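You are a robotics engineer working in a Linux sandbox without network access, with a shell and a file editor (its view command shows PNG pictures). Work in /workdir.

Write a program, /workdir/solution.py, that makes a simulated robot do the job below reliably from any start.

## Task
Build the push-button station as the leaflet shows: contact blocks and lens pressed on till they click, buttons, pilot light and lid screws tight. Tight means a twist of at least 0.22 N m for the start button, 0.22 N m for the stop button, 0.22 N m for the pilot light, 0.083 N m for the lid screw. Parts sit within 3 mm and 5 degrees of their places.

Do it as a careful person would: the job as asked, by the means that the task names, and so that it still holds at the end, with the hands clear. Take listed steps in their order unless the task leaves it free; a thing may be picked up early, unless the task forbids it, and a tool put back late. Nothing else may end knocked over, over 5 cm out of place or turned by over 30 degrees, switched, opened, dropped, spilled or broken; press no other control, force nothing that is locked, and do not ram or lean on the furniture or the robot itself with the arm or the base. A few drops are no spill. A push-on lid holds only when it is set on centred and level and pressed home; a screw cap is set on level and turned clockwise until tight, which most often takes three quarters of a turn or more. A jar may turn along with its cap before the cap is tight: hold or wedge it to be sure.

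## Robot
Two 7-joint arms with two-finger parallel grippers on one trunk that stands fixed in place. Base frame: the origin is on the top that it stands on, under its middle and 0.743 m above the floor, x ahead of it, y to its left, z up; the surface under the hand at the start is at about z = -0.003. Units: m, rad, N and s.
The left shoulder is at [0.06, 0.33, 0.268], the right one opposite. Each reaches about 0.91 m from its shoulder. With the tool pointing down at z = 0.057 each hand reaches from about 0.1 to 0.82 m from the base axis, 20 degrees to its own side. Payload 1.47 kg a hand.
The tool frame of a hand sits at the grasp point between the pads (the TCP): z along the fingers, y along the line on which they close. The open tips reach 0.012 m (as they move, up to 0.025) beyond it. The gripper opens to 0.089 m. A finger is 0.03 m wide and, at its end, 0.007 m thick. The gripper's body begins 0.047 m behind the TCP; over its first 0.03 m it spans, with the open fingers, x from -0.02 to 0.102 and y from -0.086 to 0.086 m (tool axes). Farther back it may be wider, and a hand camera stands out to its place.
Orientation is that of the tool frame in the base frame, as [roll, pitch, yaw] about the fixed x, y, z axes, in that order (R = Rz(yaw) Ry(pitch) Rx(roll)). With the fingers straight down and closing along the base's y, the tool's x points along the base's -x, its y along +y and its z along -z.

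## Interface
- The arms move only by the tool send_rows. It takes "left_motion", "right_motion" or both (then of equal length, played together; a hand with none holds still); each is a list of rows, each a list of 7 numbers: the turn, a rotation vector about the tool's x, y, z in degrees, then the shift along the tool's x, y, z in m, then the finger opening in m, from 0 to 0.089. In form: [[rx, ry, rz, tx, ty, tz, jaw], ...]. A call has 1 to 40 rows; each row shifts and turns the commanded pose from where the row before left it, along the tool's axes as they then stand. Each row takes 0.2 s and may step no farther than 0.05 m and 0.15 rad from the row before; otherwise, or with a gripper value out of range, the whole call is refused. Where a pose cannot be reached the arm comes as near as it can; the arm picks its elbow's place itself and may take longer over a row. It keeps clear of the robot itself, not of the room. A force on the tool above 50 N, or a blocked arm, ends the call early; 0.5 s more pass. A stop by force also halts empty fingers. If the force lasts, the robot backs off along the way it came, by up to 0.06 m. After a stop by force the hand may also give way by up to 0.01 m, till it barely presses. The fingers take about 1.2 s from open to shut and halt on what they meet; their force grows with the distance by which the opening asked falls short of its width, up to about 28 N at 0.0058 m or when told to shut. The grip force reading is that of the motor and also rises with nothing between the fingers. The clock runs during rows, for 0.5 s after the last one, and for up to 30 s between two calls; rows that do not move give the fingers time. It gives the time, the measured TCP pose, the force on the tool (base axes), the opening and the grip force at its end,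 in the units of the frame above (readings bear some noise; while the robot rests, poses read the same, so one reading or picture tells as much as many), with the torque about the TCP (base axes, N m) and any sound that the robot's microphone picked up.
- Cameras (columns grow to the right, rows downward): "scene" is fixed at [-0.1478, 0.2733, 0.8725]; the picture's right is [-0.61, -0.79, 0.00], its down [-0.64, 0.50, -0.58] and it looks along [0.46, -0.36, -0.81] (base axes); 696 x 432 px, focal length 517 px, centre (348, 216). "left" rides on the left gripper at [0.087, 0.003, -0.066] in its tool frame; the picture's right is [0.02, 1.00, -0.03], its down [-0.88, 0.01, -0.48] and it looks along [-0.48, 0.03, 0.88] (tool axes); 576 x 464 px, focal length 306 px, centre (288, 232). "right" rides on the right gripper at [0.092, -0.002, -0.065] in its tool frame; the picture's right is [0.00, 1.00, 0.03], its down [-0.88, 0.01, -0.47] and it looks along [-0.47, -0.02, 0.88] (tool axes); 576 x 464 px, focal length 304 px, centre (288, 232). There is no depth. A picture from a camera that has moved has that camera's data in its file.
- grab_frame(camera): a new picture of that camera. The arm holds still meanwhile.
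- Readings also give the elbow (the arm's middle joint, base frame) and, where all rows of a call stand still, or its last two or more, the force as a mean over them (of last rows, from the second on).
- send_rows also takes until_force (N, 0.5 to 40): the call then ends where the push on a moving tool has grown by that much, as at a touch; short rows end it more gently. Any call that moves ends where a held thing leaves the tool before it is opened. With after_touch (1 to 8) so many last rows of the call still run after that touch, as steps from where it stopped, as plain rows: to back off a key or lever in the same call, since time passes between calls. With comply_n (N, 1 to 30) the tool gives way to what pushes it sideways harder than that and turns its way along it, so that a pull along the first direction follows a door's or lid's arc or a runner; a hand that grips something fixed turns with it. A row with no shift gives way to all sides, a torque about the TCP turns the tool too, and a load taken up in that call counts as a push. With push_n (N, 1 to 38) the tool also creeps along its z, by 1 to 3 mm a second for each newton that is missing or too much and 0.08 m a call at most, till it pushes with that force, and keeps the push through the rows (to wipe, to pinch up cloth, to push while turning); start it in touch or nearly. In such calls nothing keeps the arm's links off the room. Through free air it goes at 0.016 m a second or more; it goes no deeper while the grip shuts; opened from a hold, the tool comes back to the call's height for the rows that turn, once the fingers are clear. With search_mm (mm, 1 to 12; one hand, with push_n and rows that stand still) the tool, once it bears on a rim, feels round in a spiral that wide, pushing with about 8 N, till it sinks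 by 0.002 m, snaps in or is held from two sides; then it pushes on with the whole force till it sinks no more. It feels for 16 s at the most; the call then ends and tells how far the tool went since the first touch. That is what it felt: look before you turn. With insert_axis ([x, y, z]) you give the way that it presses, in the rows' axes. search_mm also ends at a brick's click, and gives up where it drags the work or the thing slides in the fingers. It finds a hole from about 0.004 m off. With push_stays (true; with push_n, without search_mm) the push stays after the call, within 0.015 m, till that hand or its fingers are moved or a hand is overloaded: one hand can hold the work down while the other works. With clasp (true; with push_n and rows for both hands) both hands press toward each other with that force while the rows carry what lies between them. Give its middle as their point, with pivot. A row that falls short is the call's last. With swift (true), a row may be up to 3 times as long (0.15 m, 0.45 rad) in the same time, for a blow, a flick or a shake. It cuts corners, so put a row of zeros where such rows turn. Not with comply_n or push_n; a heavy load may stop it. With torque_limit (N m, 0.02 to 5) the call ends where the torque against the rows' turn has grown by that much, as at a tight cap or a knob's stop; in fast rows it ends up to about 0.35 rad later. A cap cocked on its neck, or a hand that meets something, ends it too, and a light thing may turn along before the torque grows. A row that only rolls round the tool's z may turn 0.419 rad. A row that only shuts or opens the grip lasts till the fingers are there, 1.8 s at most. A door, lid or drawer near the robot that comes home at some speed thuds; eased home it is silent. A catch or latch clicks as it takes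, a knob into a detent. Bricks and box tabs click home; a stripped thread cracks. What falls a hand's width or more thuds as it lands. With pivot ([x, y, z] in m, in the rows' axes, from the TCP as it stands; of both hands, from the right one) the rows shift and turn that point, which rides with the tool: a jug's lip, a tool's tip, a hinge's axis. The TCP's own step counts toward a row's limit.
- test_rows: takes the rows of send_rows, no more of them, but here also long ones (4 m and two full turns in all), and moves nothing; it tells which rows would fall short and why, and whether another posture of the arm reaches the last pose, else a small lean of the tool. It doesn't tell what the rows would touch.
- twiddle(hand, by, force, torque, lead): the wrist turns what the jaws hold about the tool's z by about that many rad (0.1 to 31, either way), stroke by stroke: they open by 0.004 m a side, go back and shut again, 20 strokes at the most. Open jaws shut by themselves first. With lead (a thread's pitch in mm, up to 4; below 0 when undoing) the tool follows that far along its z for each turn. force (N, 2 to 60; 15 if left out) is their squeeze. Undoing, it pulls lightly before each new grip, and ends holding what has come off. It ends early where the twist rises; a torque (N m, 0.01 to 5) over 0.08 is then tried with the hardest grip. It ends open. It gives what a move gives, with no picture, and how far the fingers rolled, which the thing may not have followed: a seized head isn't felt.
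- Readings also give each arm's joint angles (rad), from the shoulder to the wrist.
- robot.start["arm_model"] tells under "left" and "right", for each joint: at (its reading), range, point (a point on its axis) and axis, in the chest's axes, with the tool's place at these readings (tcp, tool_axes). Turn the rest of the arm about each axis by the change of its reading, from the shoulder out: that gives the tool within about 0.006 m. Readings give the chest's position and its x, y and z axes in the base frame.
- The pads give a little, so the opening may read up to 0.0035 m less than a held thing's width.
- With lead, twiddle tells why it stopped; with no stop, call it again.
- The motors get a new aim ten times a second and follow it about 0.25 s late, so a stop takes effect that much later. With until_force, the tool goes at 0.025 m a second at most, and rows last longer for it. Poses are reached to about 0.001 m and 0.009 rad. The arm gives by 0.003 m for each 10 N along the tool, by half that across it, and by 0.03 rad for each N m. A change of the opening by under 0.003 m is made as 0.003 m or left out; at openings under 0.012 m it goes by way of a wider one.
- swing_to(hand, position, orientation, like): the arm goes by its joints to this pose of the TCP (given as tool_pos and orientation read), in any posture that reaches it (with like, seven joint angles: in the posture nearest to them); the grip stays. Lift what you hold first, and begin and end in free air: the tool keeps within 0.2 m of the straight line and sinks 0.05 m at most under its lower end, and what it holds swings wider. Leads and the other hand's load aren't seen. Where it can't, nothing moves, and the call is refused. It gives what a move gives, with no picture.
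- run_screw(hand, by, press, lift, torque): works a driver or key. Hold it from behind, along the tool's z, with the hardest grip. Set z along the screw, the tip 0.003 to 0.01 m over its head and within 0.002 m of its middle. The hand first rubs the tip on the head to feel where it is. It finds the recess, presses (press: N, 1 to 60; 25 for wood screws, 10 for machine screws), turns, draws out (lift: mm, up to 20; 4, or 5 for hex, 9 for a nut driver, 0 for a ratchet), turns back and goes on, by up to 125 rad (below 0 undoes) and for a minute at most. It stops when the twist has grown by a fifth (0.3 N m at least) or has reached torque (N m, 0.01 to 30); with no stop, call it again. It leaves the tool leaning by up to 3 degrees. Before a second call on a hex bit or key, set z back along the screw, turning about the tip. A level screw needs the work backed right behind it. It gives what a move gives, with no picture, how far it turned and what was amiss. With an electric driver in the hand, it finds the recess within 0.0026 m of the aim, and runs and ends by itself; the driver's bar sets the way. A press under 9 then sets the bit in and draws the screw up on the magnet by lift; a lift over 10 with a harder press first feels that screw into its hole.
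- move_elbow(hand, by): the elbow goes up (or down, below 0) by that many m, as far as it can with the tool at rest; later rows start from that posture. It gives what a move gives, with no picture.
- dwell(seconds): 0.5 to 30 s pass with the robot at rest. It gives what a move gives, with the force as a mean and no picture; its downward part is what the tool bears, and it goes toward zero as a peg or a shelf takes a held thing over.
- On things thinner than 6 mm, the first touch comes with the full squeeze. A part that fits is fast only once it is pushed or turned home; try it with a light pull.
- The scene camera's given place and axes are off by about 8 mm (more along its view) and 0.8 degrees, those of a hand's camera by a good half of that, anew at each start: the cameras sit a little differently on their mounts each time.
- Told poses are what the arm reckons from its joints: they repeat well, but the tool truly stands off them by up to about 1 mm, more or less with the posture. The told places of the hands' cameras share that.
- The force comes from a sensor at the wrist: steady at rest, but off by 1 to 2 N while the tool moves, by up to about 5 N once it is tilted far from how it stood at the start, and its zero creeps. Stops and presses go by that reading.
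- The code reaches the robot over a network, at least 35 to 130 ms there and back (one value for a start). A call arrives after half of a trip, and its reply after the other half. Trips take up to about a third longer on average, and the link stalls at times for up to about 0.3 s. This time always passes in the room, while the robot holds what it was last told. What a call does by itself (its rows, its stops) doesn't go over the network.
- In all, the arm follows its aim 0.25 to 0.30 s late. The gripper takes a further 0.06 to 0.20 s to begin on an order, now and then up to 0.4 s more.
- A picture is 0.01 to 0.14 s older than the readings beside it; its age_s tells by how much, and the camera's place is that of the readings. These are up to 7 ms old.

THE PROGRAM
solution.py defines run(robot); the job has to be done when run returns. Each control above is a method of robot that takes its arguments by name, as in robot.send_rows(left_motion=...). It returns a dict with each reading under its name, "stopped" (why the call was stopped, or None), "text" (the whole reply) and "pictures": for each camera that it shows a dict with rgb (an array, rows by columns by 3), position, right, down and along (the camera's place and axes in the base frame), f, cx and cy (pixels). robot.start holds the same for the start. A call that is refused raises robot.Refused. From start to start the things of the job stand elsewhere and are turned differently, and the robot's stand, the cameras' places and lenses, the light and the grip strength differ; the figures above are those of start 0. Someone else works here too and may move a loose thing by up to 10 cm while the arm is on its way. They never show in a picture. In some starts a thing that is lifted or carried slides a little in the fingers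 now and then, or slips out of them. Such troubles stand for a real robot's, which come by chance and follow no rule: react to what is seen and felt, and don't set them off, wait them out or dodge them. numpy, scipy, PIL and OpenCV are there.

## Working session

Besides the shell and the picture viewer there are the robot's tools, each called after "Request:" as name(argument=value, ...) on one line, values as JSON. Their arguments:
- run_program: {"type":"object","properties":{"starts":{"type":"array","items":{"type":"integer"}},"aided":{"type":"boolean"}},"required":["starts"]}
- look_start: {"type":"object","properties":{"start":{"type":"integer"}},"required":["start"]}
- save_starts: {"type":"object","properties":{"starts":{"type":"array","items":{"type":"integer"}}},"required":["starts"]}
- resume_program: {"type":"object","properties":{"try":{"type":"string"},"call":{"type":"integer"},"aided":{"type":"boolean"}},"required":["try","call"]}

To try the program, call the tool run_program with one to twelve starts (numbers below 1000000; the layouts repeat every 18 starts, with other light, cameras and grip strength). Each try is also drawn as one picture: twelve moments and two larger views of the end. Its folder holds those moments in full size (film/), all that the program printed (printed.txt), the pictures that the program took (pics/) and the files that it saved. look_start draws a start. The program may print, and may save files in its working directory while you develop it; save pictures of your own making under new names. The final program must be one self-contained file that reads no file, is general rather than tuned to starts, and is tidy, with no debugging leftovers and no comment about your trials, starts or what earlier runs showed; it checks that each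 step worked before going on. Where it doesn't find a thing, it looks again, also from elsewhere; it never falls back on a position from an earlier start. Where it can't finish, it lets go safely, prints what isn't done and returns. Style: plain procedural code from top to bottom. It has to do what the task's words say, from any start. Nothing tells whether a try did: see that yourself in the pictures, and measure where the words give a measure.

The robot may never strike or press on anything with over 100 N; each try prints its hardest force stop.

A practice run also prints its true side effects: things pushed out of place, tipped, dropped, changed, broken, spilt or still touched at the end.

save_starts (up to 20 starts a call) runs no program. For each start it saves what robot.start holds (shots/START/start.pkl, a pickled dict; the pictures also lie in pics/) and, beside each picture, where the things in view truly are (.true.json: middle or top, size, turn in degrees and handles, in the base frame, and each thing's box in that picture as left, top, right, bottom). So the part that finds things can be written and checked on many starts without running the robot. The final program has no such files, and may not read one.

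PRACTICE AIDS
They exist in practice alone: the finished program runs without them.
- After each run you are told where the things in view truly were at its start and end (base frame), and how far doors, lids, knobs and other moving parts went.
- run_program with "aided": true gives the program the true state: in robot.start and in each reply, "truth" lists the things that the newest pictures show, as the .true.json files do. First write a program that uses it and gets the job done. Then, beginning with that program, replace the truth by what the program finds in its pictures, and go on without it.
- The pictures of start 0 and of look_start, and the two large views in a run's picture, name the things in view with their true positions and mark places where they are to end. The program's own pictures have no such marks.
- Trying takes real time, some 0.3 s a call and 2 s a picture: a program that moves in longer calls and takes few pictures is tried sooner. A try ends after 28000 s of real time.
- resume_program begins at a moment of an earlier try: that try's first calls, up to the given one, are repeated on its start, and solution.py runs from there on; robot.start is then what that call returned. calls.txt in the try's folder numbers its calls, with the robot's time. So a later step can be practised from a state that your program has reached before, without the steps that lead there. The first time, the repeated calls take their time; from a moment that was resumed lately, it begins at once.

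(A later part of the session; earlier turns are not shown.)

```bash
cd /workdir && wc -l src/*.py
```

```text
   218 src/p1_geom.py
   109 src/p2_parts.py
   268 src/p3_vision.py
   362 src/p4_motion.py
   497 src/p5_survey.py
   366 src/p6_handle.py
   534 src/p7_task.py
  2354 total
```

```bash
cd /workdir && cat src/p7*.py
```

```text
# ---------------------------------------------------------------- seating parts

def over_seat(part, body=None):
    """How far the part stands from its seat, in mm along the base's axes."""
    return to_body(S["base"], (body or part)["t"]) / MM - part["seat"]


def look_at_station(hand, part, goal):
    """Brings the held part to the goal and fits both it and the station afresh."""
    travel(hand, *tool_for(part, goal))
    view = snap(hand)
    fit_in_hand(hand, part, view)
    refit(S["base"], [view])


def lower_in(hand, part, yaw):
    """Sets the held part into its seat as far as a light push takes it; where it catches, it feels around."""
    rim, rest, limit = FITS[family(part["kind"])][:3]
    S["avoid"].append((hand, *tool_for(part, seat_pose(part, 0, yaw))))
    lookout = seat_pose(part, max(42, 60 - part["seat"][2]), yaw)
    if part["kind"] == "lid":
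        sides = [seat_pose(part, 50, yaw, (0, y)) for y in (-95, 95)]
        poses, cloud = [tool_for(part, side) for side in sides], obstacles(coarse=True)
        lookout = sides[np.argmin(postures(hand, poses)[1] - [100 * path_clearance(hand, [p], [R], cloud) for p, R in poses])]
    for k in range(9 if part["kind"] == "screw" else 6):
        if k % 3 == 0 or k == 1:
            look_at_station(hand, part, lookout)
            move(hand, *tool_for(part, seat_pose(part, max(rim + 11, 26), yaw)))
        descend(hand, *tool_for(part, seat_pose(part, rest, yaw, 0.5 * spiral(k))), (rim - rest + 2.5) * MM, 2.5 * MM)
        if over_seat(part)[2] > limit and family(part["kind"]) not in ("screw", "plate"):
            hold_still(hand, 3, push_n=12, search_mm=3)
            ease_off(hand)
        if over_seat(part)[2] < limit or "snap" in S["heard"]:
            return S["avoid"].pop()
        rise(hand, max(rim + 3 - over_seat(part)[2], 3) * MM)
    raise RuntimeError(f"the {part['kind']} did not go in")


def ease_off(hand):
    hold_still(hand, 6, push_n=float(max(1.0, 1.5 + S["unloaded"][hand][2])))


def press(hand):
    """Pushes firmly along the fingers and eases off; tells whether something clicked."""
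    for force in (30, 38):
        if "snap" not in S["heard"]:
            hold_still(hand, 6, push_n=force)
    ease_off(hand)
    return "snap" in S["heard"]


def grips_from_above(height, width, azimuths):
    """Grips along a part's axis, with the fingertips at this height on it."""
    return [{"p": EZ * (height + pad_tip(width) + MM), "R": pointing_down(azimuth), "width": width, "cost": 0}
            for azimuth in azimuths]


def reach_over(hand, part, grip, jaw):
    """Takes the empty hand over a seated part, looks at the station and gives the grip's pose."""
    p, R = grip_pose(part, grip)
    travel(hand, p + 0.06 * EZ, R)
    set_jaw(hand, jaw)
    refit(S["base"], [snap(hand)])
    p, R = grip_pose(part, grip)
    move(hand, p + 0.03 * EZ, R)
    return p, R


def press_home(part):
    """Presses a seated block or lens with the fingertips till it clicks."""
    height, width, step = (15, 0.0, 30) if part["kind"] == "lens" else (33, 0.014, 180)
    choices = grips_from_above((height + 4) * MM * S["scale"], width, range(0, 360, step))
    cost, hand, grip, _ = carries([part], [part], choices, obstacles([part]))[0]
    need(np.isfinite(cost), f"the {part['kind']} is out of reach")
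    S["heard"] = ""
    descend(hand, *reach_over(hand, part, grip, width), beyond=8 * MM)
    clicked = press(hand)
    sunk = grip_pose(part, grip)[0][2] - tool(hand)[0][2]
    rise(hand, 0.05)
    need(clicked or sunk > 3 * MM, f"the {part['kind']} did not click")
    part["fast"] = True


def in_seat(part, body):
    """Whether the body stands as the part does in its seat."""
    limit, _, symmetry = FITS[family(part["kind"])][2:]
    off, R = over_seat(part, body), S["base"]["R"].T @ body["R"]
    askew = 0 if is_round(part["kind"]) else abs((heading(R[:, 0]) + symmetry / 2) % symmetry - symmetry / 2)
    return norm(off[:2]) < 2.5 and off[2] < limit + 0.5 and max(askew, angle_between(R[:, 2], EZ)) < 5


def sits_well(part, views):
    """Whether the views show the part in its seat."""
    others, fits = in_sight_of(part), []
    for body in (seat_pose(part, over) for over in {0, min(FITS[family(part["kind"])][1], 4)}):
        body["t"] += best_shift(body, views, lattice([EX, EY], [2 * MM] * 2, 0.5 * MM), 1.5, others)[0]
        fits.append(refine(body, views, (2 * MM, 2 * MM, MM, 0.02, 0.02, 0.03), others))
    fit = max(fits, key=lambda fit: judge(fit, views, others))
    return judge(fit, views, others) > 0.22 and in_seat(part, fit)


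def confirm_seat(hand, part):
    """Looks at the seated part from where the hand is and, in doubt, from all round."""
    part.update(seat_pose(part), seated=True)
    base, lid = S["base"], part["kind"] == "lid"
    station = {**base, "kind": "box", "shape": S["shapes"]["box"]} if lid else base
    for distance in (0.2, 0.26) if lid else (0, 0.16, 0.22):
        views = close_ups(hand, middle(part), distance) if distance else [snap(hand)]
        fit = settled(station, views, [] if lid else in_sight_of(base))
        if convincing(fit):
            base.update(t=fit["t"], R=turn(EZ, heading(fit["R"][:, 0])))
            follow_base()
            if sits_well(part, views):
                return base.update(kind=station["kind"], shape=station["shape"])
    refit(base, views)
    forget(part)
    raise RuntimeError(f"the {part['kind']} does not sit in its place")


def install(part):
    """Fetches the part and puts it into its seat."""
    look_for(part)
    kind = family(part["kind"])
    floor, symmetry = FITS[kind][3:]
    if "fast" in part and in_seat(part, part):
        return part.update(seat_pose(part), seated=True)
    hand, yaw = fetch(part, [{**seat_pose(part, 8 * (kind == "screw"), yaw), "yaw": yaw} for yaw in range(0, 360, symmetry)], floor)
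    S["heard"] = ""
    lower_in(hand, part, yaw)
    part["fast"] = press(hand) if kind in ("block", "lens") else kind not in ("button", "screw")
    let_go(hand, part, 2.5 * MM)
    if kind == "button":
        part.update(seat_pose(part), seated=True)
        roll(hand, np.degrees(-wrist_roll(hand)) - 150)
        run_down(hand, 300, 2)
        loosen(hand, 3 * MM)
    rise(hand, 0.06)
    confirm_seat(hand, part)


# ---------------------------------------------------------------- holding the station

def awkwardness(places, axis, tall):
    """How badly a station on these places, with its length along the axis, suits two hands.
    The one that has no screwdriver will hold it from its end, and that wrist needs room from its own shoulder."""
    crowding = sum(np.maximum(0.15 - tall[cell_of(places + end * axis)], 0) for end in (0.09, -0.09))
    for handle, end in itertools.product(S["handles"][:1], (0.3, -0.3)):
        wrist = places + end * axis - shoulder(other_hand(nearest_hand(handle)))
        crowding = crowding + 0.8 * np.maximum(0.23 - norm(wrist[..., :2]), 0)
    return norm((places - 0.3 * EX)[..., :2] / [0.1, 0.08]) ** 2 + 5 * axis[0] ** 2 + 100 * crowding


def place_station():
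    """Moves the base between the arms if that gives the hands clearly more room."""
    base, places = S["base"], lattice([EX, EY], [0.16, 0.2], 0.01) + 0.32 * EX
    clear = np.ones(MAP_SIZE[::-1], np.uint8)
    clear[cell_of(S["fixtures"][S["fixtures"][:, 2] > S["table"] + 0.065])] = 0
    tall, room = cv2.distanceTransform(clear, cv2.DIST_L2, 5) * CELL, free_room(base)
    outline = np.vstack([lattice([EX, EY], [0.1, 0.03], 0.0099), lattice([EX, EY], [0.015, 0.043], 0.014)]) * S["scale"]
    now, goals = awkwardness(base["t"], base["R"][:, 0], tall), []
    for R in (turn(EZ, yaw) for yaw in range(0, 360, 10)):
        cost = awkwardness(places, R[:, 0], tall)
        cost[room[cell_of(places[:, None] + outline @ R.T)].min(1) < 0.018] = np.inf
        if cost.min() < 0.7 * now - 1:
            goals.append({**resting("base", R, places[cost.argmin()]), "cost": cost.min()})
    if goals:
        carry_out(base, carries([base], goals, grips("base", [floor_under(base)]), obstacles([base]))[0])


def arm_cloud(hand, q, jaw):
    """Points on the gripper and the forearm in this posture."""
    p, R = (value[0] for value in forward(hand, q[None])[:2])
    halves = np.vstack([np.stack(np.meshgrid(*[np.linspace(a, b, int((b - a) / 0.015) + 2) for a, b in ends.T]), -1).reshape(-1, 3)
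                        for ends in gripper_boxes(jaw)])
    balls = spine(hand, q)[:6, None] + 0.06 * unit(lattice(np.eye(3), [2] * 3, 1))
    return np.vstack([np.vstack([halves, halves * [1, -1, 1]]) @ R.T + p, balls.reshape(-1, 3)])


def braces(hand, cloud):
    """The ways in which this hand can hold the station by one of its ends."""
    width, found = 58.2 * MM * S["scale"], []
    for end in (-1, 1):
        for lean, height in ((-25, 32), (-35, 37), (-45, 44), (-53, 51), (68, 40), (78, 40)):
            R = pointing_down(90 + 90 * end * np.sign(lean), lean)
            grip = {"p": vec(86 * end, 0, height) * MM * S["scale"] - R[:, 2] * pad_tip(width), "R": R, "width": width + 0.014}
            cost = grip_costs(hand, [grip], [S["base"]], cloud)[0, 0] + abs(lean) / 60
            if np.isfinite(cost):
                q = postures(hand, [grip_pose(S["base"], grip)])[0][0]
                kept = bool(S["brace"]) and S["brace"]["hand"] == hand and np.allclose(S["brace"]["p"], grip["p"])
                found.append({**grip, "hand": hand, "cost": cost - 2 * kept, "kept": kept, "cloud": arm_cloud(hand, q, width),
                              "spine": spine(hand, q)[:13]})
    return found


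def brace(jobs, bodies=()):
    """Holds the station, clear of the bodies, for one of the jobs: a hand and the pose from which it turns.
    Gives the job's number."""
    cloud, plans = obstacles([S["base"]], held=False), []
    around = np.vstack([cloud] + [to_world(body, body["shape"]["cloud"]) for body in bodies])
    options = {hand: braces(other_hand(hand), around) for hand in {hand for hand, _ in jobs}}
    for number, (hand, (p, R)) in enumerate(jobs):
        poses = [(p, R @ turn(EZ, angle)) for angle in (0, 45, 90)]
        qs, costs = lifting_postures(hand, poses)
        if np.isfinite(costs).all() and np.ptp(qs, axis=0).max() < 2 and min(clearance(p, R, 0.045, cloud) for p, R in poses) > 5 * MM:
            spines = [spine(hand, q) for q in qs]
            for option in options[hand]:
                room = min(min(clearance(p, R, 0.045, option["cloud"]), arm_clearance(points, option["cloud"]),
                               self_clearance(hand, points, option["spine"])) for points, (p, R) in zip(spines, poses))
                plans += [(costs.max() + option["cost"] + 0.03 / room, number, option)] if room > 4 * MM else []
    need(plans, "the station cannot be held")
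    _, number, option = min(plans, key=lambda plan: plan[0])
    if not option["kept"]:
        take_hold(option["hand"], option)
    return number


def take_hold(hand, grip):
    release()
    p, R = grip_pose(S["base"], grip)
    S["avoid"].append((hand, p, R))
    travel(hand, p + 0.06 * EZ, R)
    set_jaw(hand, grip["width"] + 4 * MM)
    refit(S["base"], [snap(hand)])
    S["brace"], S["resting"][hand] = grip, grip["spine"]
    need(not move(hand, *grip_pose(S["base"], grip), step=0.01, until_force=8)["stopped"], "the holding hand met something")
    need(abs(set_jaw(hand, 0) - 57 * MM * S["scale"]) < 4 * MM, "the holding hand missed the station")
    S["avoid"].pop()


def release():
    """Lets go of the station and clears the holding hand away."""
    if S["brace"]:
        hand = S["brace"]["hand"]
        park(other_hand(hand))
        work_with(hand)
        S["brace"] = None
        loosen(hand, 8 * MM)
        rise(hand, 0.06)


# ---------------------------------------------------------------- tightening

def wrist_roll(hand):
    """The last joint's angle, counted the way that tightens."""
    arm = S["arm"][hand]
    return reading(hand, "joint angles")[6] * np.sign(arm["axis"][6] @ arm["R"][:, 2])


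def roll(hand, degrees, step=23.0, rest=0, **options):
    count = int(abs(degrees) // step) + 1
    p, R = aim(hand)
    S["aim"][hand] = p, R @ turn(EZ, degrees)
    jaw = S["jaw"][hand]
    return send(hand, [[0, 0, degrees / count, 0, 0, 0, jaw]] * count + [[0] * 6 + [jaw]] * rest, **options)


def run_down(hand, span, strokes):
    """Turns the button between the fingers, with a light push, till it resists; keeps hold."""
    place, start = tool(hand)[0], wrist_roll(hand)
    for stroke in range(strokes):
        if stroke:
            loosen(hand, 3 * MM)
            roll(hand, np.degrees(start - wrist_roll(hand)))
        set_jaw(hand, 0)
        move(hand, place - 3 * MM * EZ)
        stopped = roll(hand, span, 12, torque_limit=0.08)["stopped"]
        place[2] = tool(hand)[0][2]
        move(hand, place)
        if stopped:
            break


def wring(hand, zero, torque, span):
    """Turns on in small steps till the twist reaches the torque; gives the greatest twist felt."""
    twist = greatest = 0.0
    while greatest < torque and span > 0:
        step = 2.5 if twist > 0.6 * torque else 4.0
        roll(hand, step, rest=3)
        twist = reading(hand, "wrist_torque")[2] - zero
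        greatest, span = max(greatest, twist), span - step
    return greatest


def tighten_button(part):
    width, _, foot = grip_faces(part["kind"], EZ)[0][1:4]
    width, hands = width * MM * S["scale"], [hand for hand in HANDS for _ in range(12)]
    choices = grips_from_above(max(foot - 1, 19) * MM * S["scale"], width, range(0, 360, 30)) * 2
    number = brace([(hand, grip_pose(part, grip)) for hand, grip in zip(hands, choices)])
    hand = hands[number]
    p, R = reach_over(hand, part, choices[number], width + 9 * MM)
    need(not descend(hand, p, R, beyond=0), f"the fingers did not get to the {part['kind']}")
    hold_still(hand, 3)
    zero, start = reading(hand, "wrist_torque")[2], wrist_roll(hand)
    need(abs(set_jaw(hand, 0) + MM - width) < 3 * MM, f"the fingers missed the {part['kind']}")
    run_down(hand, 85, 16)
    for _ in range(3):
        loosen(hand, 3 * MM)
        roll(hand, np.degrees(start - wrist_roll(hand)))
        set_jaw(hand, 0)
        twist = wring(hand, zero, 0.31, 80)
        roll(hand, -np.degrees(0.06 * twist))
        if twist > 0.26:
            break
    loosen(hand, 3 * MM)
    rise(hand, 0.06)
    need(twist > 0.26, f"the {part['kind']} did not get tight")
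    part["fast"] = True


def spot_driver(places):
    """Looks for the screwdriver in its stand at these places; tells whether it is there."""
    for place in places[:2]:
        foot = vec(*place[:2], S["table"])
        views = close_ups(nearest_hand(foot), foot + 0.15 * EZ, 0.22, (-28, -14, 0))
        stand = [{"shape": join([box(-18, 18, -18, 18, -9, 70)]), "R": np.eye(3), "t": foot}]
        fits = [refine({**S["driver"], "R": turn(EZ, yaw), "t": foot + 7 * MM * EZ}, views, LOOSE, stand,
                       reaches=(16, 12, 8, 6, 4, 3, 2, 2)) for yaw in range(0, 180, 45)]
        fit = max(fits, key=lambda fit: judge(fit, views, stand))
        if judge(fit, views, stand) > 0.35:
            S["stand"], S["handles"] = {"t": fit["t"], "R": fit["R"]}, [middle(fit)]
            S["driver"].update(S["stand"])
            map_fixtures()
            return True
    return False


def find_driver():
    """Makes sure that the screwdriver stands in its stand, and where."""
    driver = S["driver"]
    if spot_driver(S["handles"]):
        return
    if "from" in driver:
        look_for(driver)
        goals = [{**S["stand"], "R": S["stand"]["R"] @ turn(EZ, yaw), "yaw": yaw} for yaw in range(0, 360, 20)]
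        hand, yaw = fetch(driver, goals, 90)
        stow_driver(hand, goals[yaw // 20])
    else:
        S["handles"] = handle_places(sweep(0.04))
    need(spot_driver(S["handles"]), "the screwdriver was not found")


def over_stand(hand, goal, pose):
    """The tool's pose once it has drawn the screwdriver out of the stand; it leans if the arm is too short."""
    level = np.cross(goal["t"] - shoulder(hand), EZ)
    tip = goal["t"] + goal["R"][:, 2] * 0.082 * S["scale"]
    poses = [(tip + turn(level, lean) @ (pose[0] - goal["t"]), turn(level, lean) @ pose[1]) for lean in range(8)]
    return poses[np.argmin(postures(hand, poses)[1] + 0.15 * np.arange(8))]


def take_driver(hand):
    """Draws the screwdriver out of its stand, held from behind."""
    driver = S["driver"]
    work_with(hand)
    choices = grips_from_above(0.141 * S["scale"], 30.3 * MM * S["scale"], range(0, 360, 90))
    poses, cloud = [grip_pose(driver, grip) for grip in choices], obstacles([driver])
    costs = postures(hand, poses)[1] + [k % 2 if clearance(*pose, 0.06, cloud) > 5 * MM else np.inf for k, pose in enumerate(poses)]
    need(np.isfinite(costs.min()), "the screwdriver is out of reach")
    over = over_stand(hand, driver, poses[costs.argmin()])
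    travel(hand, *over)
    set_jaw(hand, 0.06)
    move(hand, *poses[costs.argmin()], step=4 * MM, until_force=5)
    need(norm(tool(hand)[0] - poses[costs.argmin()][0]) < 5 * MM, "the fingers did not get to the screwdriver")
    grasp(hand, driver, choices[costs.argmin()])
    need(not move(hand, *over, step=0.012)["stopped"], "the screwdriver did not come free")


def stow_driver(hand, goal):
    """Sets the held screwdriver upright into the hole of its stand."""
    driver, upright = S["driver"], turn(EZ, heading(goal["R"][:, 0]))
    goals = [{"t": goal["t"] + vec(*spiral(k), 0) * 1.3 * MM, "R": upright} for k in range(30)]
    travel(hand, *over_stand(hand, goals[0], tool_for(driver, goals[0])))
    fit_in_hand(hand, driver, snap(hand))
    for goal in goals:
        p, R = tool_for(driver, goal)
        over = over_stand(hand, goal, (p, R))
        move(hand, *over)
        move(hand, p - 3 * MM * EZ, R, step=4 * MM, until_force=6)
        if norm(tool(hand)[0] - p) < 0.02:
            let_go(hand, driver, 0.012)
            del driver["from"]
            return move(hand, *over, step=0.015)
    raise RuntimeError("the screwdriver did not go into its stand")


def brace_for(hand, screw):
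    """Holds the station so that this hand can work the screwdriver on the screw; gives the tool's azimuth for that."""
    driver, azimuths = S["driver"], range(0, 360, 20)
    driver["seat"] = screw["seat"] + 19.6 * EZ
    standing = seat_pose(driver)
    return azimuths[brace([(hand, (to_world(standing, 0.165 * EZ), pointing_down(azimuth))) for azimuth in azimuths], [standing])]


def tap(hand, yaw, aside):
    """Lifts the screwdriver's tip and sets it down so far beside the screw's axis; gives where it came to rest."""
    p, R = tool_for(S["driver"], seat_pose(S["driver"], 5.5, yaw, aside))
    rise(hand, p[2] - aim(hand)[0][2])
    move(hand, p, R)
    move(hand, p - 0.013 * EZ, R, step=0.8 * MM, until_force=2.5)
    return over_seat(S["driver"])


def drive(hand, screw):
    """Runs a screw in by quarter turns. Before each one the tip taps about till it sinks into the head's recess."""
    driver, centre, misses = S["driver"], np.zeros(2), 0
    yaw = brace_for(hand, screw) - heading(tool_for(driver, S["base"])[1][:, 0])
    look_at_station(hand, driver, seat_pose(driver, 20, yaw))
    zero, top = reading(hand, "wrist_torque")[2], tap(hand, yaw, (0, -2.7))[2]
    for _ in range(70):
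        tip = tap(hand, yaw, centre + 0.9 * spiral(misses))
        top, misses = max(top, tip[2]), (misses + 1) * (tip[2] < top + 0.7)
        if 1.3 < top - tip[2] < 3.45:
            centre, misses = tip[:2], 0
            rise(hand, -4 * MM)
            if move(hand, *tool_for(driver, seat_pose(driver, tip[2] - 4, yaw - 90, centre)), torque_limit=0.06)["stopped"]:
                rise(hand, -6 * MM)
                screw["fast"] = wring(hand, zero, 0.135, 36) > 0.11 and over_seat(driver)[2] < -1
            top = over_seat(driver)[2] + 2.8
        if screw["fast"] or misses > 18:
            break
    rise(hand, 0.03)
    need(screw["fast"], "a screw did not get tight")


def tighten_screws(screws):
    """Fetches the screwdriver, drives the far screw and then the near one, and puts it back."""
    find_driver()
    hand = nearest_hand(S["driver"]["t"])
    screws = sorted((screw for screw in screws if not screw["fast"]), key=lambda screw: -norm(screw["t"] - shoulder(hand)))
    if screws:
        brace_for(hand, screws[0])
        take_driver(hand)
        for screw in screws:
            drive(hand, screw)
        stow_driver(hand, S["driver"]["from"])


# ---------------------------------------------------------------- the job

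def back_off():
    """After a setback: puts back what the working hand holds and takes both hands into free air."""
    hand = S["working"]
    held = [part for part in S["parts"] if "held" in part]
    if not S["brace"] or S["brace"]["hand"] != hand:
        if not held and S["jaw"][hand] == 0:
            loosen(hand)
        move(hand, tool(hand)[0] + 0.05 * EZ * (tool(hand)[0][2] < 0.3), step=0.01)
    for part in held:
        if part is S["driver"] and part["from"]["R"][2, 2] > 0.9:
            stow_driver(hand, part["from"])
        else:
            put_back(hand, part)
    release()


def lay_down():
    """Lowers what a hand still holds till it touches, and lets go."""
    for part in S["parts"]:
        if "held" in part:
            hand = part.pop("held")
            move(hand, vec(*tool(hand)[0][:2], S["table"]), step=5 * MM, until_force=4)
            loosen(hand)
            rise(hand, 0.1)


def find_station():
    """Looks for the base together with all that is seated on it."""
    base, plain = S["base"], S["base"]["shape"]
    seated = [part for part in S["parts"] if part.get("seated") and (base["kind"] == "base" or part["seat"][2] > 40)]
    S["shapes"][base["kind"]] = join([plain["piece"]] + [moved(part["shape"]["piece"], part["seat"]) for part in seated])
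    try:
        look_near(base, base["hint"])
        look_for(base)
    finally:
        base["shape"] = S["shapes"][base["kind"]] = plain
    del base["hint"]
    follow_base()


def attempt(action, *arguments):
    """Tries the action; after a setback it says why, backs off and gives False."""
    try:
        if S["shaken"]:
            back_off()
        S["shaken"] = False
        if "hint" in S["base"]:
            find_station()
        for part in S["parts"]:
            if "hint" in part:
                look_near(part, part.pop("hint"))
        action(*arguments)
    except (RuntimeError, S["robot"].Refused) as setback:
        print("Setback:", setback)
        S["shaken"] = True
    S["in a row"] = (S["in a row"] + 1) * S["shaken"]
    return not S["shaken"]


def see_to(action, parts, state, tries=6):
    """Works through the parts till each has reached the state."""
    for _ in range(tries):
        for part in parts:
            for _ in range(2):
                if not part.get(state) and not attempt(action, part):
                    part["setbacks"] = part.get("setbacks", 0) + 1
                    need(S["in a row"] < 14, "nothing works any more")
    need(all(part.get(state) for part in parts), "a step failed again and again")


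def build():
    survey()
    for parts in S["steps"]:
        kind = family(parts[0]["kind"])
        if kind in ("block", "grommet", "lid"):
            attempt(place_station) or attempt(place_station)
        see_to(install, parts, "seated", 4)
        if kind == "screw":
            need(any(attempt(tighten_screws, parts) for _ in range(4)), "the screwdriver's work failed again and again")
        else:
            see_to(tighten_button if kind == "button" else press_home, parts, "fast", 2)
        release()


def run(robot):
    begin(robot)
    try:
        build()
    except (RuntimeError, robot.Refused) as reason:
        print("Stopped:", reason)
    if not any(attempt(park, S["working"]) for _ in range(3)):
        lay_down()
    undone = [part["kind"] for part in S["parts"][1:-1] if not (part.get("seated") and part["fast"])]
    print("Not done: " + ", ".join(undone) if undone else "The station is built.")
```

```bash
cd /workdir && cat src/p6*.py
```

```text
# ---------------------------------------------------------------- choosing grips
# A grip holds the tool's pose in the part's frame. A floor is a plane in that frame, as an upward
# way and a height, that the fingertips must stay above.

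def floor_under(body):
    """The floor that a body rests on."""
    return body["R"][2], (body["shape"]["cloud"] @ body["R"][2]).min() * S["scale"] + 0.9 * MM


def grips(kind, floors):
    """The grips that cover most of a face of the part and keep the fingertips above the floors."""
    found, scale, ups = [], S["scale"], np.array([up for up, _ in floors])
    turning, offsets = (ups @ ups[0]).min() < 0.7, {"block": (0, -4, 4), "grommet": (-4, -2, 2, 4)}.get(family(kind), (0,))
    for axis, width, half, foot, top in grip_faces(kind, ups[0]):
        if np.abs(ups @ axis).max() > 0.45:
            continue
        centre = vec(*S["shapes"][kind]["middle"][:2], (foot + top) / 2 * MM) * scale
        face = lattice([np.cross(axis, EZ), EZ], [half, (top - foot) / 2], 0.7) * MM * scale
        width, down = width * MM * scale, -unit(ups[-1] - axis * (axis @ ups[-1]))
        for lean in range(-80, 81, 8) if turning else (0, -12, 12, -22, 22, -31, 31, -40, 40):
            ahead = turn(axis, lean) @ down
            if (ups @ ahead).max() > -0.12:
                continue
            side, slides = np.cross(axis, ahead), np.arange(-14, 14.1) * MM
            depths = np.full(len(slides), (face @ ahead).max() + 5 * MM)
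            for up, height in floors:
                spare = (centre + np.outer(slides, side)) @ up - height - 15.7 * MM * abs(side @ up)
                depths = np.minimum(depths, (spare - (width / 2 + 7 * MM) * abs(axis @ up)) / -(ahead @ up))
            cover = np.minimum(14.6 * MM - np.abs(face @ side - slides[:, None]), depths[:, None] - MM - face @ ahead)
            cover = np.clip(cover / (2 * MM), 0, 1).mean(1)
            best = np.argmax(cover * (1 - 8 * np.abs(slides)))
            for k in {int(np.clip(best + offset, 0, len(slides) - 1)) for offset in offsets}:
                if cover[k] > (0.08 if turning and family(kind) != "plate" else 0.0005):
                    p = centre + side * slides[k] + ahead * (depths[k] - pad_tip(width) - MM)
                    cost = 0.6 * (1 - cover[k]) + 0.03 * abs(k - best) + (0 if turning else 0.04 * abs(lean))
                    found += [{"p": p, "R": np.c_[sign * side, sign * axis, ahead], "width": width, "cost": cost}
                              for sign in (1, -1)]
    return found


def fitting_grips(kind, floors):
    """The grips with which a part can go into its seat: from straight above, but for what is picked up lying."""
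    return [grip for grip in grips(kind, floors) if kind in ("screw", "driver")
            or grip["R"][2, 2] < -0.999 and (family(kind) != "plate" or abs(grip["R"][1, 1]) > 0.9)]


def pinch(points, middle_x, tip):
    """What pads at this place would hold of the points, all in tool axes: its middle, its width and a cost."""
    depth = np.minimum(14.6 * MM - np.abs(points[:, 0] - middle_x), tip - MM - points[:, 2])
    held = depth > 0.5 * MM
    if held.sum() < 2:
        return 0, 0, np.inf
    low, high = points[held, 1].min(), points[held, 1].max()
    sides = [held & (np.abs(points[:, 1] - end) < MM) for end in (low, high)]
    (one, two), bite = (points[side, ::2].mean(0) for side in sides), min(depth[side].max() for side in sides)
    skew = norm(one - two) / (high - low + MM)
    taper = np.ptp(points[depth > -2.5 * MM, 1]) - (high - low)
    cost = 3 * skew + 400 * taper + 50 * norm(one + two) + 3 * MM / bite
    firm = skew < 0.4 and taper < 2.4 * MM and high - low < 0.07 and bite > 1.5 * MM
    return (low + high) / 2, high - low, cost if firm else np.inf


def rough_grips(part):
    """Grips from all sides and at all leans that will do for carrying the part, as it lies, into the open."""
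    centre, found = middle(part), []
    points = to_world(part, part["shape"]["cloud"]) - centre
    square = heading(min(part["R"].T, key=lambda axis: abs(axis[2])))
    for azimuth in range(0, 180, 15):
        for lean in (0, -12, 12, -22, 22, -31, 31, -42, 42, -55, 55):
            R = pointing_down(square + azimuth, lean)
            for height in max(S["table"] - centre[2], points[:, 2].min() - MM) + np.array([0.8, 6, 11]) * MM:
                slides = np.arange(-33, 34, 3) * MM
                tips = (height - slides * R[2, 0] + 15.7 * MM * abs(R[2, 0])) / R[2, 2]
                across, width, cost = np.array([pinch(points @ R, *place) for place in zip(slides, tips)]).T
                usable = np.flatnonzero(cost < 4)
                for k in {cost.argmin(), usable[0], usable[-1]} if len(usable) else ():
                    p = centre + R @ vec(slides[k], across[k], tips[k] - pad_tip(width[k]) - MM)
                    found += [{"p": (p - part["t"]) @ part["R"], "R": part["R"].T @ R * [sign, sign, 1], "width": width[k],
                               "cost": cost[k] + 0.02 * abs(lean), "rough": True} for sign in (1, -1)]
    return found


def grip_pose(body, grip):
    return body["t"] + body["R"] @ grip["p"], body["R"] @ grip["R"]


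def lifting_postures(hand, poses):
    """Postures and their costs for poses from which the hand also has to rise."""
    q, cost = postures(hand, poses)
    p, R = forward(hand, q)[:2]
    return q, np.where(inverse(hand, p + 0.065 * EZ, R, q, 6)[1] < 0.5 * MM, cost, np.inf)


def grip_costs(hand, choices, bodies, cloud):
    """Per grip and body: what reach and lack of room cost; infinite where it cannot be done."""
    poses = [grip_pose(body, grip) + (grip["width"] + 4 * MM,) for grip in choices for body in bodies]
    cost = np.array([0 if norm(p - 0.25 * R[:, 2] - shoulder(hand)) < 0.74 and over_table(p, R, jaw) > 6 * MM else np.inf
                     for p, R, jaw in poses], float)
    live = np.flatnonzero(cost == 0)
    for k, q, effort in zip(live, *lifting_postures(hand, [poses[k] for k in live])) if len(live) else ():
        (p, R, jaw), room = poses[k], 0
        if np.isfinite(effort):
            near = cloud[np.abs(cloud[:, :2] - (p - 0.1 * R[:, 2])[:2]).max(1) < 0.22]
            points = spine(hand, q)
            apart = self_clearance(hand, points)
            room = min(clearance(p, R, jaw, near), clearance(p + 0.04 * EZ, R, jaw, near), arm_clearance(points, cloud[::4]), apart)
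            effort += 70 * max(0.06 - apart, 0)
        cost[k] = effort + 1.5 * (1 - min(room / 0.015, 1)) ** 2 + 0.002 / room if room > 0.4 * MM else np.inf
        cost[k] += sum(1 + 1.5 * (np.sum(R * R0) > 2.9) for side, p0, R0 in S["avoid"] if side == hand and norm(p - p0) < 0.02)
    return cost.reshape(len(choices), len(bodies)) + [body.get("cost", 0) for body in bodies]


def carries(bodies, goals, choices, cloud):
    """For each body the cheapest carry to one of the goals: its cost, hand, grip and goal."""
    plans = [(np.inf, None, None, None)] * len(bodies)
    few, many = (bodies, goals) if len(bodies) <= len(goals) else (goals, bodies)
    for hand in HANDS if choices and few else ():
        first = grip_costs(hand, choices, few, cloud) + [[grip["cost"] + 0.4 * (hand != S["working"])] for grip in choices]
        kept = np.argsort(first.min(1))[:min(np.isfinite(first).any(1).sum(), max(200 // len(many), 8))]
        for k, second in zip(kept, grip_costs(hand, [choices[k] for k in kept], many, cloud)):
            take, put = (first[k], second) if few is bodies else (second, first[k])
            plans = [min(plan, (cost + put.min(), hand, choices[k], goals[put.argmin()]), key=lambda plan: plan[0])
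                     for plan, cost in zip(plans, take)]
    return plans


def free_room(part):
    """Per cell, the distance from all that stands on the table but the part."""
    return cv2.distanceTransform(np.uint8(~S["taken"] & (footprints(placed([part])) == 0)), cv2.DIST_L2, 5) * CELL


def stagings(part, way, hands):
    """Poses on clear places, well within reach of these hands, in which the part could be set down."""
    room, points = free_room(part), cell_points(S["table"])
    score = 10 * np.minimum(room, 0.1) - 0.5 * norm(points - middle(part)) - 0.5 * norm(points - S["base"]["t"])
    for hand in hands:
        score -= 8 * np.maximum(np.abs(norm(points[..., :2] - shoulder(hand)[:2]) - 0.42) - 0.12, 0)
    score[(room < 0.012 + norm(np.ptp(part["shape"]["cloud"], axis=0)) / 2)
          | (points @ S["wall"][0] > S["wall"][1] - 0.18) | (points[..., 0] < 0.15)] = -np.inf
    bodies = []
    while len(bodies) < 24 + 12 * min(part.get("setbacks", 0), 2) and np.isfinite(score.max()):
        spot = points.reshape(-1, 3)[score.argmax()]
        score[norm(points - spot) < 0.08] = -np.inf
        bodies += [resting(part["kind"], turn(EZ, yaw) @ way, spot) for yaw in range(0, 360, 30)]
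    return bodies


def route(part):
    """The ways of resting that the part has to go through, from the last one back to its own."""
    kind = part["kind"]
    way = max(resting_ways(kind), key=lambda way: way[2] @ part["R"][2])
    if way[2, 2] > 0.9 or kind in ("screw", "driver"):
        return [way]
    halfway = turn(EX, 80) if family(kind) == "plate" else min(resting_ways(kind), key=lambda way: abs(way[2, 2]))
    return [np.eye(3), way] if way[2, 2] > -0.5 else [np.eye(3), halfway, way]


def next_carry(part, goals, floor):
    """The next carry of the part: to a goal if a grip allows it, else to a place with better grips."""
    kind, cloud, ways, allowed = part["kind"], obstacles([part]), route(part), fitting_grips
    hands = {nearest_hand(goals[0]["t"]), nearest_hand(part["t"])}
    if norm((goals[0]["t"] - shoulder(nearest_hand(part["t"])))[:2]) < 0.58 and not part.get("setbacks"):
        hands = {nearest_hand(part["t"])}
    for way in ways:
        if way is ways[-1]:
            direct = carries([part], goals, allowed(kind, [floor_under(part), floor]), cloud)[0]
            if direct[0] < min((goal.get("cost", 0) for goal in goals), default=0) + 4.5:
                return direct
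        bodies = stagings(part, way, hands)
        below = floor_under(resting(kind, way, EZ))
        costs = [plan[0] + 2 for plan in carries(bodies, goals, allowed(kind, [below, floor]), cloud)]
        goals = [{**body, "cost": cost} for body, cost in zip(bodies, costs) if cost < min(min(costs) + 2, 99)]
        floor, allowed = below, grips
    return min(direct, carries([part], goals, grips(kind, [floor_under(part), floor]), cloud)[0], key=lambda plan: plan[0])


# ---------------------------------------------------------------- taking and setting down

def in_sight_of(part):
    """The other parts that may hide some of this one."""
    return [other for other in S["parts"] if other is not part and other["t"] is not None
            and not (other["kind"] == "lid" and S["base"]["kind"] == "box")
            and norm(middle(other) - middle(part)) < (0.2 if is_large(other["kind"]) or is_large(part["kind"]) else 0.07)]


def seat_pose(part, over=0.0, yaw=0.0, aside=(0, 0)):
    """The part as it would stand in its seat, or so many mm over and beside it."""
    return {"kind": part["kind"], "shape": part["shape"], "R": S["base"]["R"] @ turn(EZ, yaw),
            "t": to_world(S["base"], (part["seat"] + [*aside, over]) * MM)}


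def follow_base():
    for part in S["parts"]:
        if part.get("seated") and S["base"]["t"] is not None:
            part.update(seat_pose(part))


def refit(part, views):
    """Fits a part on the table afresh; it has to lie about where it did."""
    fit = settled(part, views, in_sight_of(part))
    other = search("screw", resting_ways("screw")[0], middle(part), views) if part["kind"] == "screw" else fit
    if other["mark"] > max(fit["mark"] + 0.04, 0.3) and angle_between(other["R"][:, 2], fit["R"][:, 2]) > 15:
        part.update(other)
        raise RuntimeError("the screw lies otherwise than it seemed to")
    if not convincing(fit):
        forget(part)
        raise RuntimeError(f"the {part['kind']} is not where it was")
    part.update(fit, R=spin(EZ * rotvec(fit["R"] @ part["R"].T)[2]) @ part["R"])
    follow_base()


def fit_in_hand(hand, part, view):
    """Fits the held part afresh. But for the screwdriver, its distance from the camera is left alone unless it has slid."""
    p, R = tool(hand)
    ray = unit(np.cross(np.cross(R[:, 1], middle(part) - view["c"]), R[:, 1]))
    frame = np.c_[np.cross(R[:, 1], ray), R[:, 1], ray]
    slides = [{**part, "t": part["t"] - drop * MM * EZ} for drop in np.arange(-12, 12, 0.25)]
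    if part is S["driver"]:
        fits = [refine(body, [view], (3 * MM, 1.5 * MM, 3 * MM, 0.02, 0.1, 0.005), (), frame, (6, 4, 3, 2, 2, 1)) for body in slides[::8]]
        fit = max(fits, key=lambda fit: judge(fit, [view]) - 4 * norm(fit["t"] - part["t"]))
    else:
        slid = max(slides[40:], key=lambda body: judge(body, [view]))
        fit, other = (refine(body, [view], (MM, 0.3 * MM, 0.02 * MM, 0.005, 0.02, 0.005), (), frame, reaches)
                      for body, reaches in ((part, (3, 2, 2, 1)), (slid, (2, 2, 1))))
        if norm(slid["t"] - part["t"]) > 1.4 * MM and judge(other, [view]) > judge(fit, [view]) - 0.01:
            fit = other
    hold(hand, part, (fit["t"] - p) @ R, R.T @ fit["R"])


def tool_for(part, goal):
    """The tool pose that brings the held part to the goal."""
    offset, axes = part["in hand"]
    R = goal["R"] @ axes.T
    return goal["t"] - R @ offset, R


def descend(hand, p, R, before=3 * MM, beyond=3 * MM, force=4.0):
    """Goes down to the pose and a little beyond, the last bit slowly; tells whether it touched."""
    reply = move(hand, p + EZ * before, R, step=0.01, until_force=force + 3)
    if not reply["stopped"]:
        reply = move(hand, p - EZ * beyond, R, step=MM, until_force=force)
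    return bool(reply["stopped"])


def rise(hand, height):
    return move(hand, aim(hand)[0] + EZ * height, step=0.02)


def grasp(hand, part, grip):
    """Shuts the fingers on the part and notes how it sits between them."""
    if abs(set_jaw(hand, 0) + MM - grip["width"]) > (0.6 * grip["width"] if "rough" in grip else 3 * MM):
        forget(part)
        raise RuntimeError(f"the fingers missed the {part['kind']}")
    p, R = tool(hand)
    offset = (part["t"] - p) @ R
    offset[1] = -(grip["p"] @ grip["R"])[1]
    part.update({"from": {"t": part["t"], "R": part["R"]}, "width": reading(hand, "width")})
    hold(hand, part, offset, grip["R"].T)


def pick(hand, part, grip):
    p, R = grip_pose(part, grip)
    width, room = grip["width"], clearance(p, R, grip["width"], obstacles([part]))
    jaw = width + 2 * np.clip(room - 1.5 * MM, 2 * MM, 6 * MM)
    S["avoid"].append((hand, p, R))
    travel(hand, p + 0.065 * EZ, R)
    set_jaw(hand, jaw)
    refit(part, [snap(hand)])
    p, R = grip_pose(part, grip)
    move(hand, p + 0.045 * EZ, R)
    growth, thin = (pad_tip(jaw) - pad_tip(width)) * R[2, 2], family(part["kind"]) in ("plate", "screw")
    if descend(hand, p, R, growth + 3 * MM, thin * (growth + 3.5 * MM)):
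        move(hand, vec(*p[:2], tool(hand)[0][2] + growth + 0.7 * MM), R)
        part["t"] = part["t"] + EZ * thin * np.clip(tool(hand)[0][2] - p[2], -2 * MM, 1.5 * MM)
    elif thin:
        move(hand, p, R)
    need(norm(tool(hand)[0] - p) < 3.5 * MM, f"the fingers did not get to the {part['kind']}")
    grasp(hand, part, grip)
    need(not rise(hand, 0.05)["stopped"], f"the {part['kind']} did not come free")
    S["avoid"].pop()


def loosen(hand, gap=4 * MM):
    set_jaw(hand, reading(hand, "width") + 2 * gap + 1.5 * MM)


def let_go(hand, part, gap=4 * MM):
    del part["held"]
    loosen(hand, gap)


def set_down(hand, part, goal):
    p, R = tool_for(part, goal)
    S["avoid"].append((hand, p, R))
    travel(hand, p + 0.04 * EZ, R)
    fit_in_hand(hand, part, snap(hand))
    descend(hand, *tool_for(part, goal), beyond=4 * MM)
    need(norm(middle(part) - middle({**part, **goal})) < 8 * MM, f"something is in the way of the {part['kind']}")
    let_go(hand, part)
    part.update(t=vec(*part["t"][:2], goal["t"][2]), R=goal["R"])
    follow_base()
    rise(hand, 0.06)
    S["avoid"].pop()
    refit(part, [snap(hand)])


def put_back(hand, part):
    """Sets the held part down where it was taken from or, failing that, on a clear place."""
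    (offset, axes), former = part["in hand"], {**part, **part["from"], "cost": -1}
    goals = [former] + stagings(part, route(former)[-1], [hand])
    grip = {"p": -offset @ axes, "R": axes.T, "width": part["width"]}
    set_down(hand, part, goals[grip_costs(hand, [grip], goals, obstacles([part])).argmin()])


def take(part, plan):
    """Picks the part up as planned; gives the hand and the goal."""
    cost, hand, grip, goal = plan
    need(np.isfinite(cost), f"there is no grip for the {part['kind']}")
    level = S["table"]
    work_with(hand)
    pick(hand, part, grip)
    return hand, {**goal, "t": goal["t"] + EZ * (S["table"] - level)}


def carry_out(part, plan):
    hand, goal = take(part, plan)
    set_down(hand, part, goal)


def clearing(part):
    """The cheapest carry of the part into the open, after a close look at what stands round it."""
    hand = nearest_hand(part["t"])
    views = close_ups(hand, middle(part), 0.2, (14, 28, 0, -10), 4)
    for view in views:
        carve(view)
    if views:
        refit(part, views)
    map_fixtures()
    return carries([part], stagings(part, route(part)[-1], [hand]), rough_grips(part), obstacles([part]))[0]


def uncover(part, cramped):
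    """Sets aside a part that lies on this one or, if it is cramped, close beside it."""
    for other in sorted(placed([part, S["base"], S["driver"]]), key=lambda other: norm(middle(other) - middle(part))):
        shared = np.sum(cv2.dilate(footprints([part]), disc(12 * cramped)) & footprints([other]))
        if shared > 6 and not other.get("seated") and (cramped or middle(other)[2] > middle(part)[2] + MM):
            return carry_out(other, clearing(other))


def fetch(part, goals, floor):
    """Gets the part into a hand with a grip that suits one of the goals; gives the hand and that goal's turn."""
    uncover(part, False)
    for k in range(6):
        plan = next_carry(part, goals, (EZ, floor * MM * S["scale"]))
        if plan[0] > 11 and k < 2:
            easier = clearing(part)
            plan = easier if easier[0] + 5 < plan[0] else plan
        if not np.isfinite(plan[0]):
            uncover(part, True)
        hand, goal = take(part, plan)
        if "yaw" in goal:
            return hand, goal["yaw"]
        set_down(hand, part, goal)
    raise RuntimeError(f"no grip of the {part['kind']} suits its seat")
```

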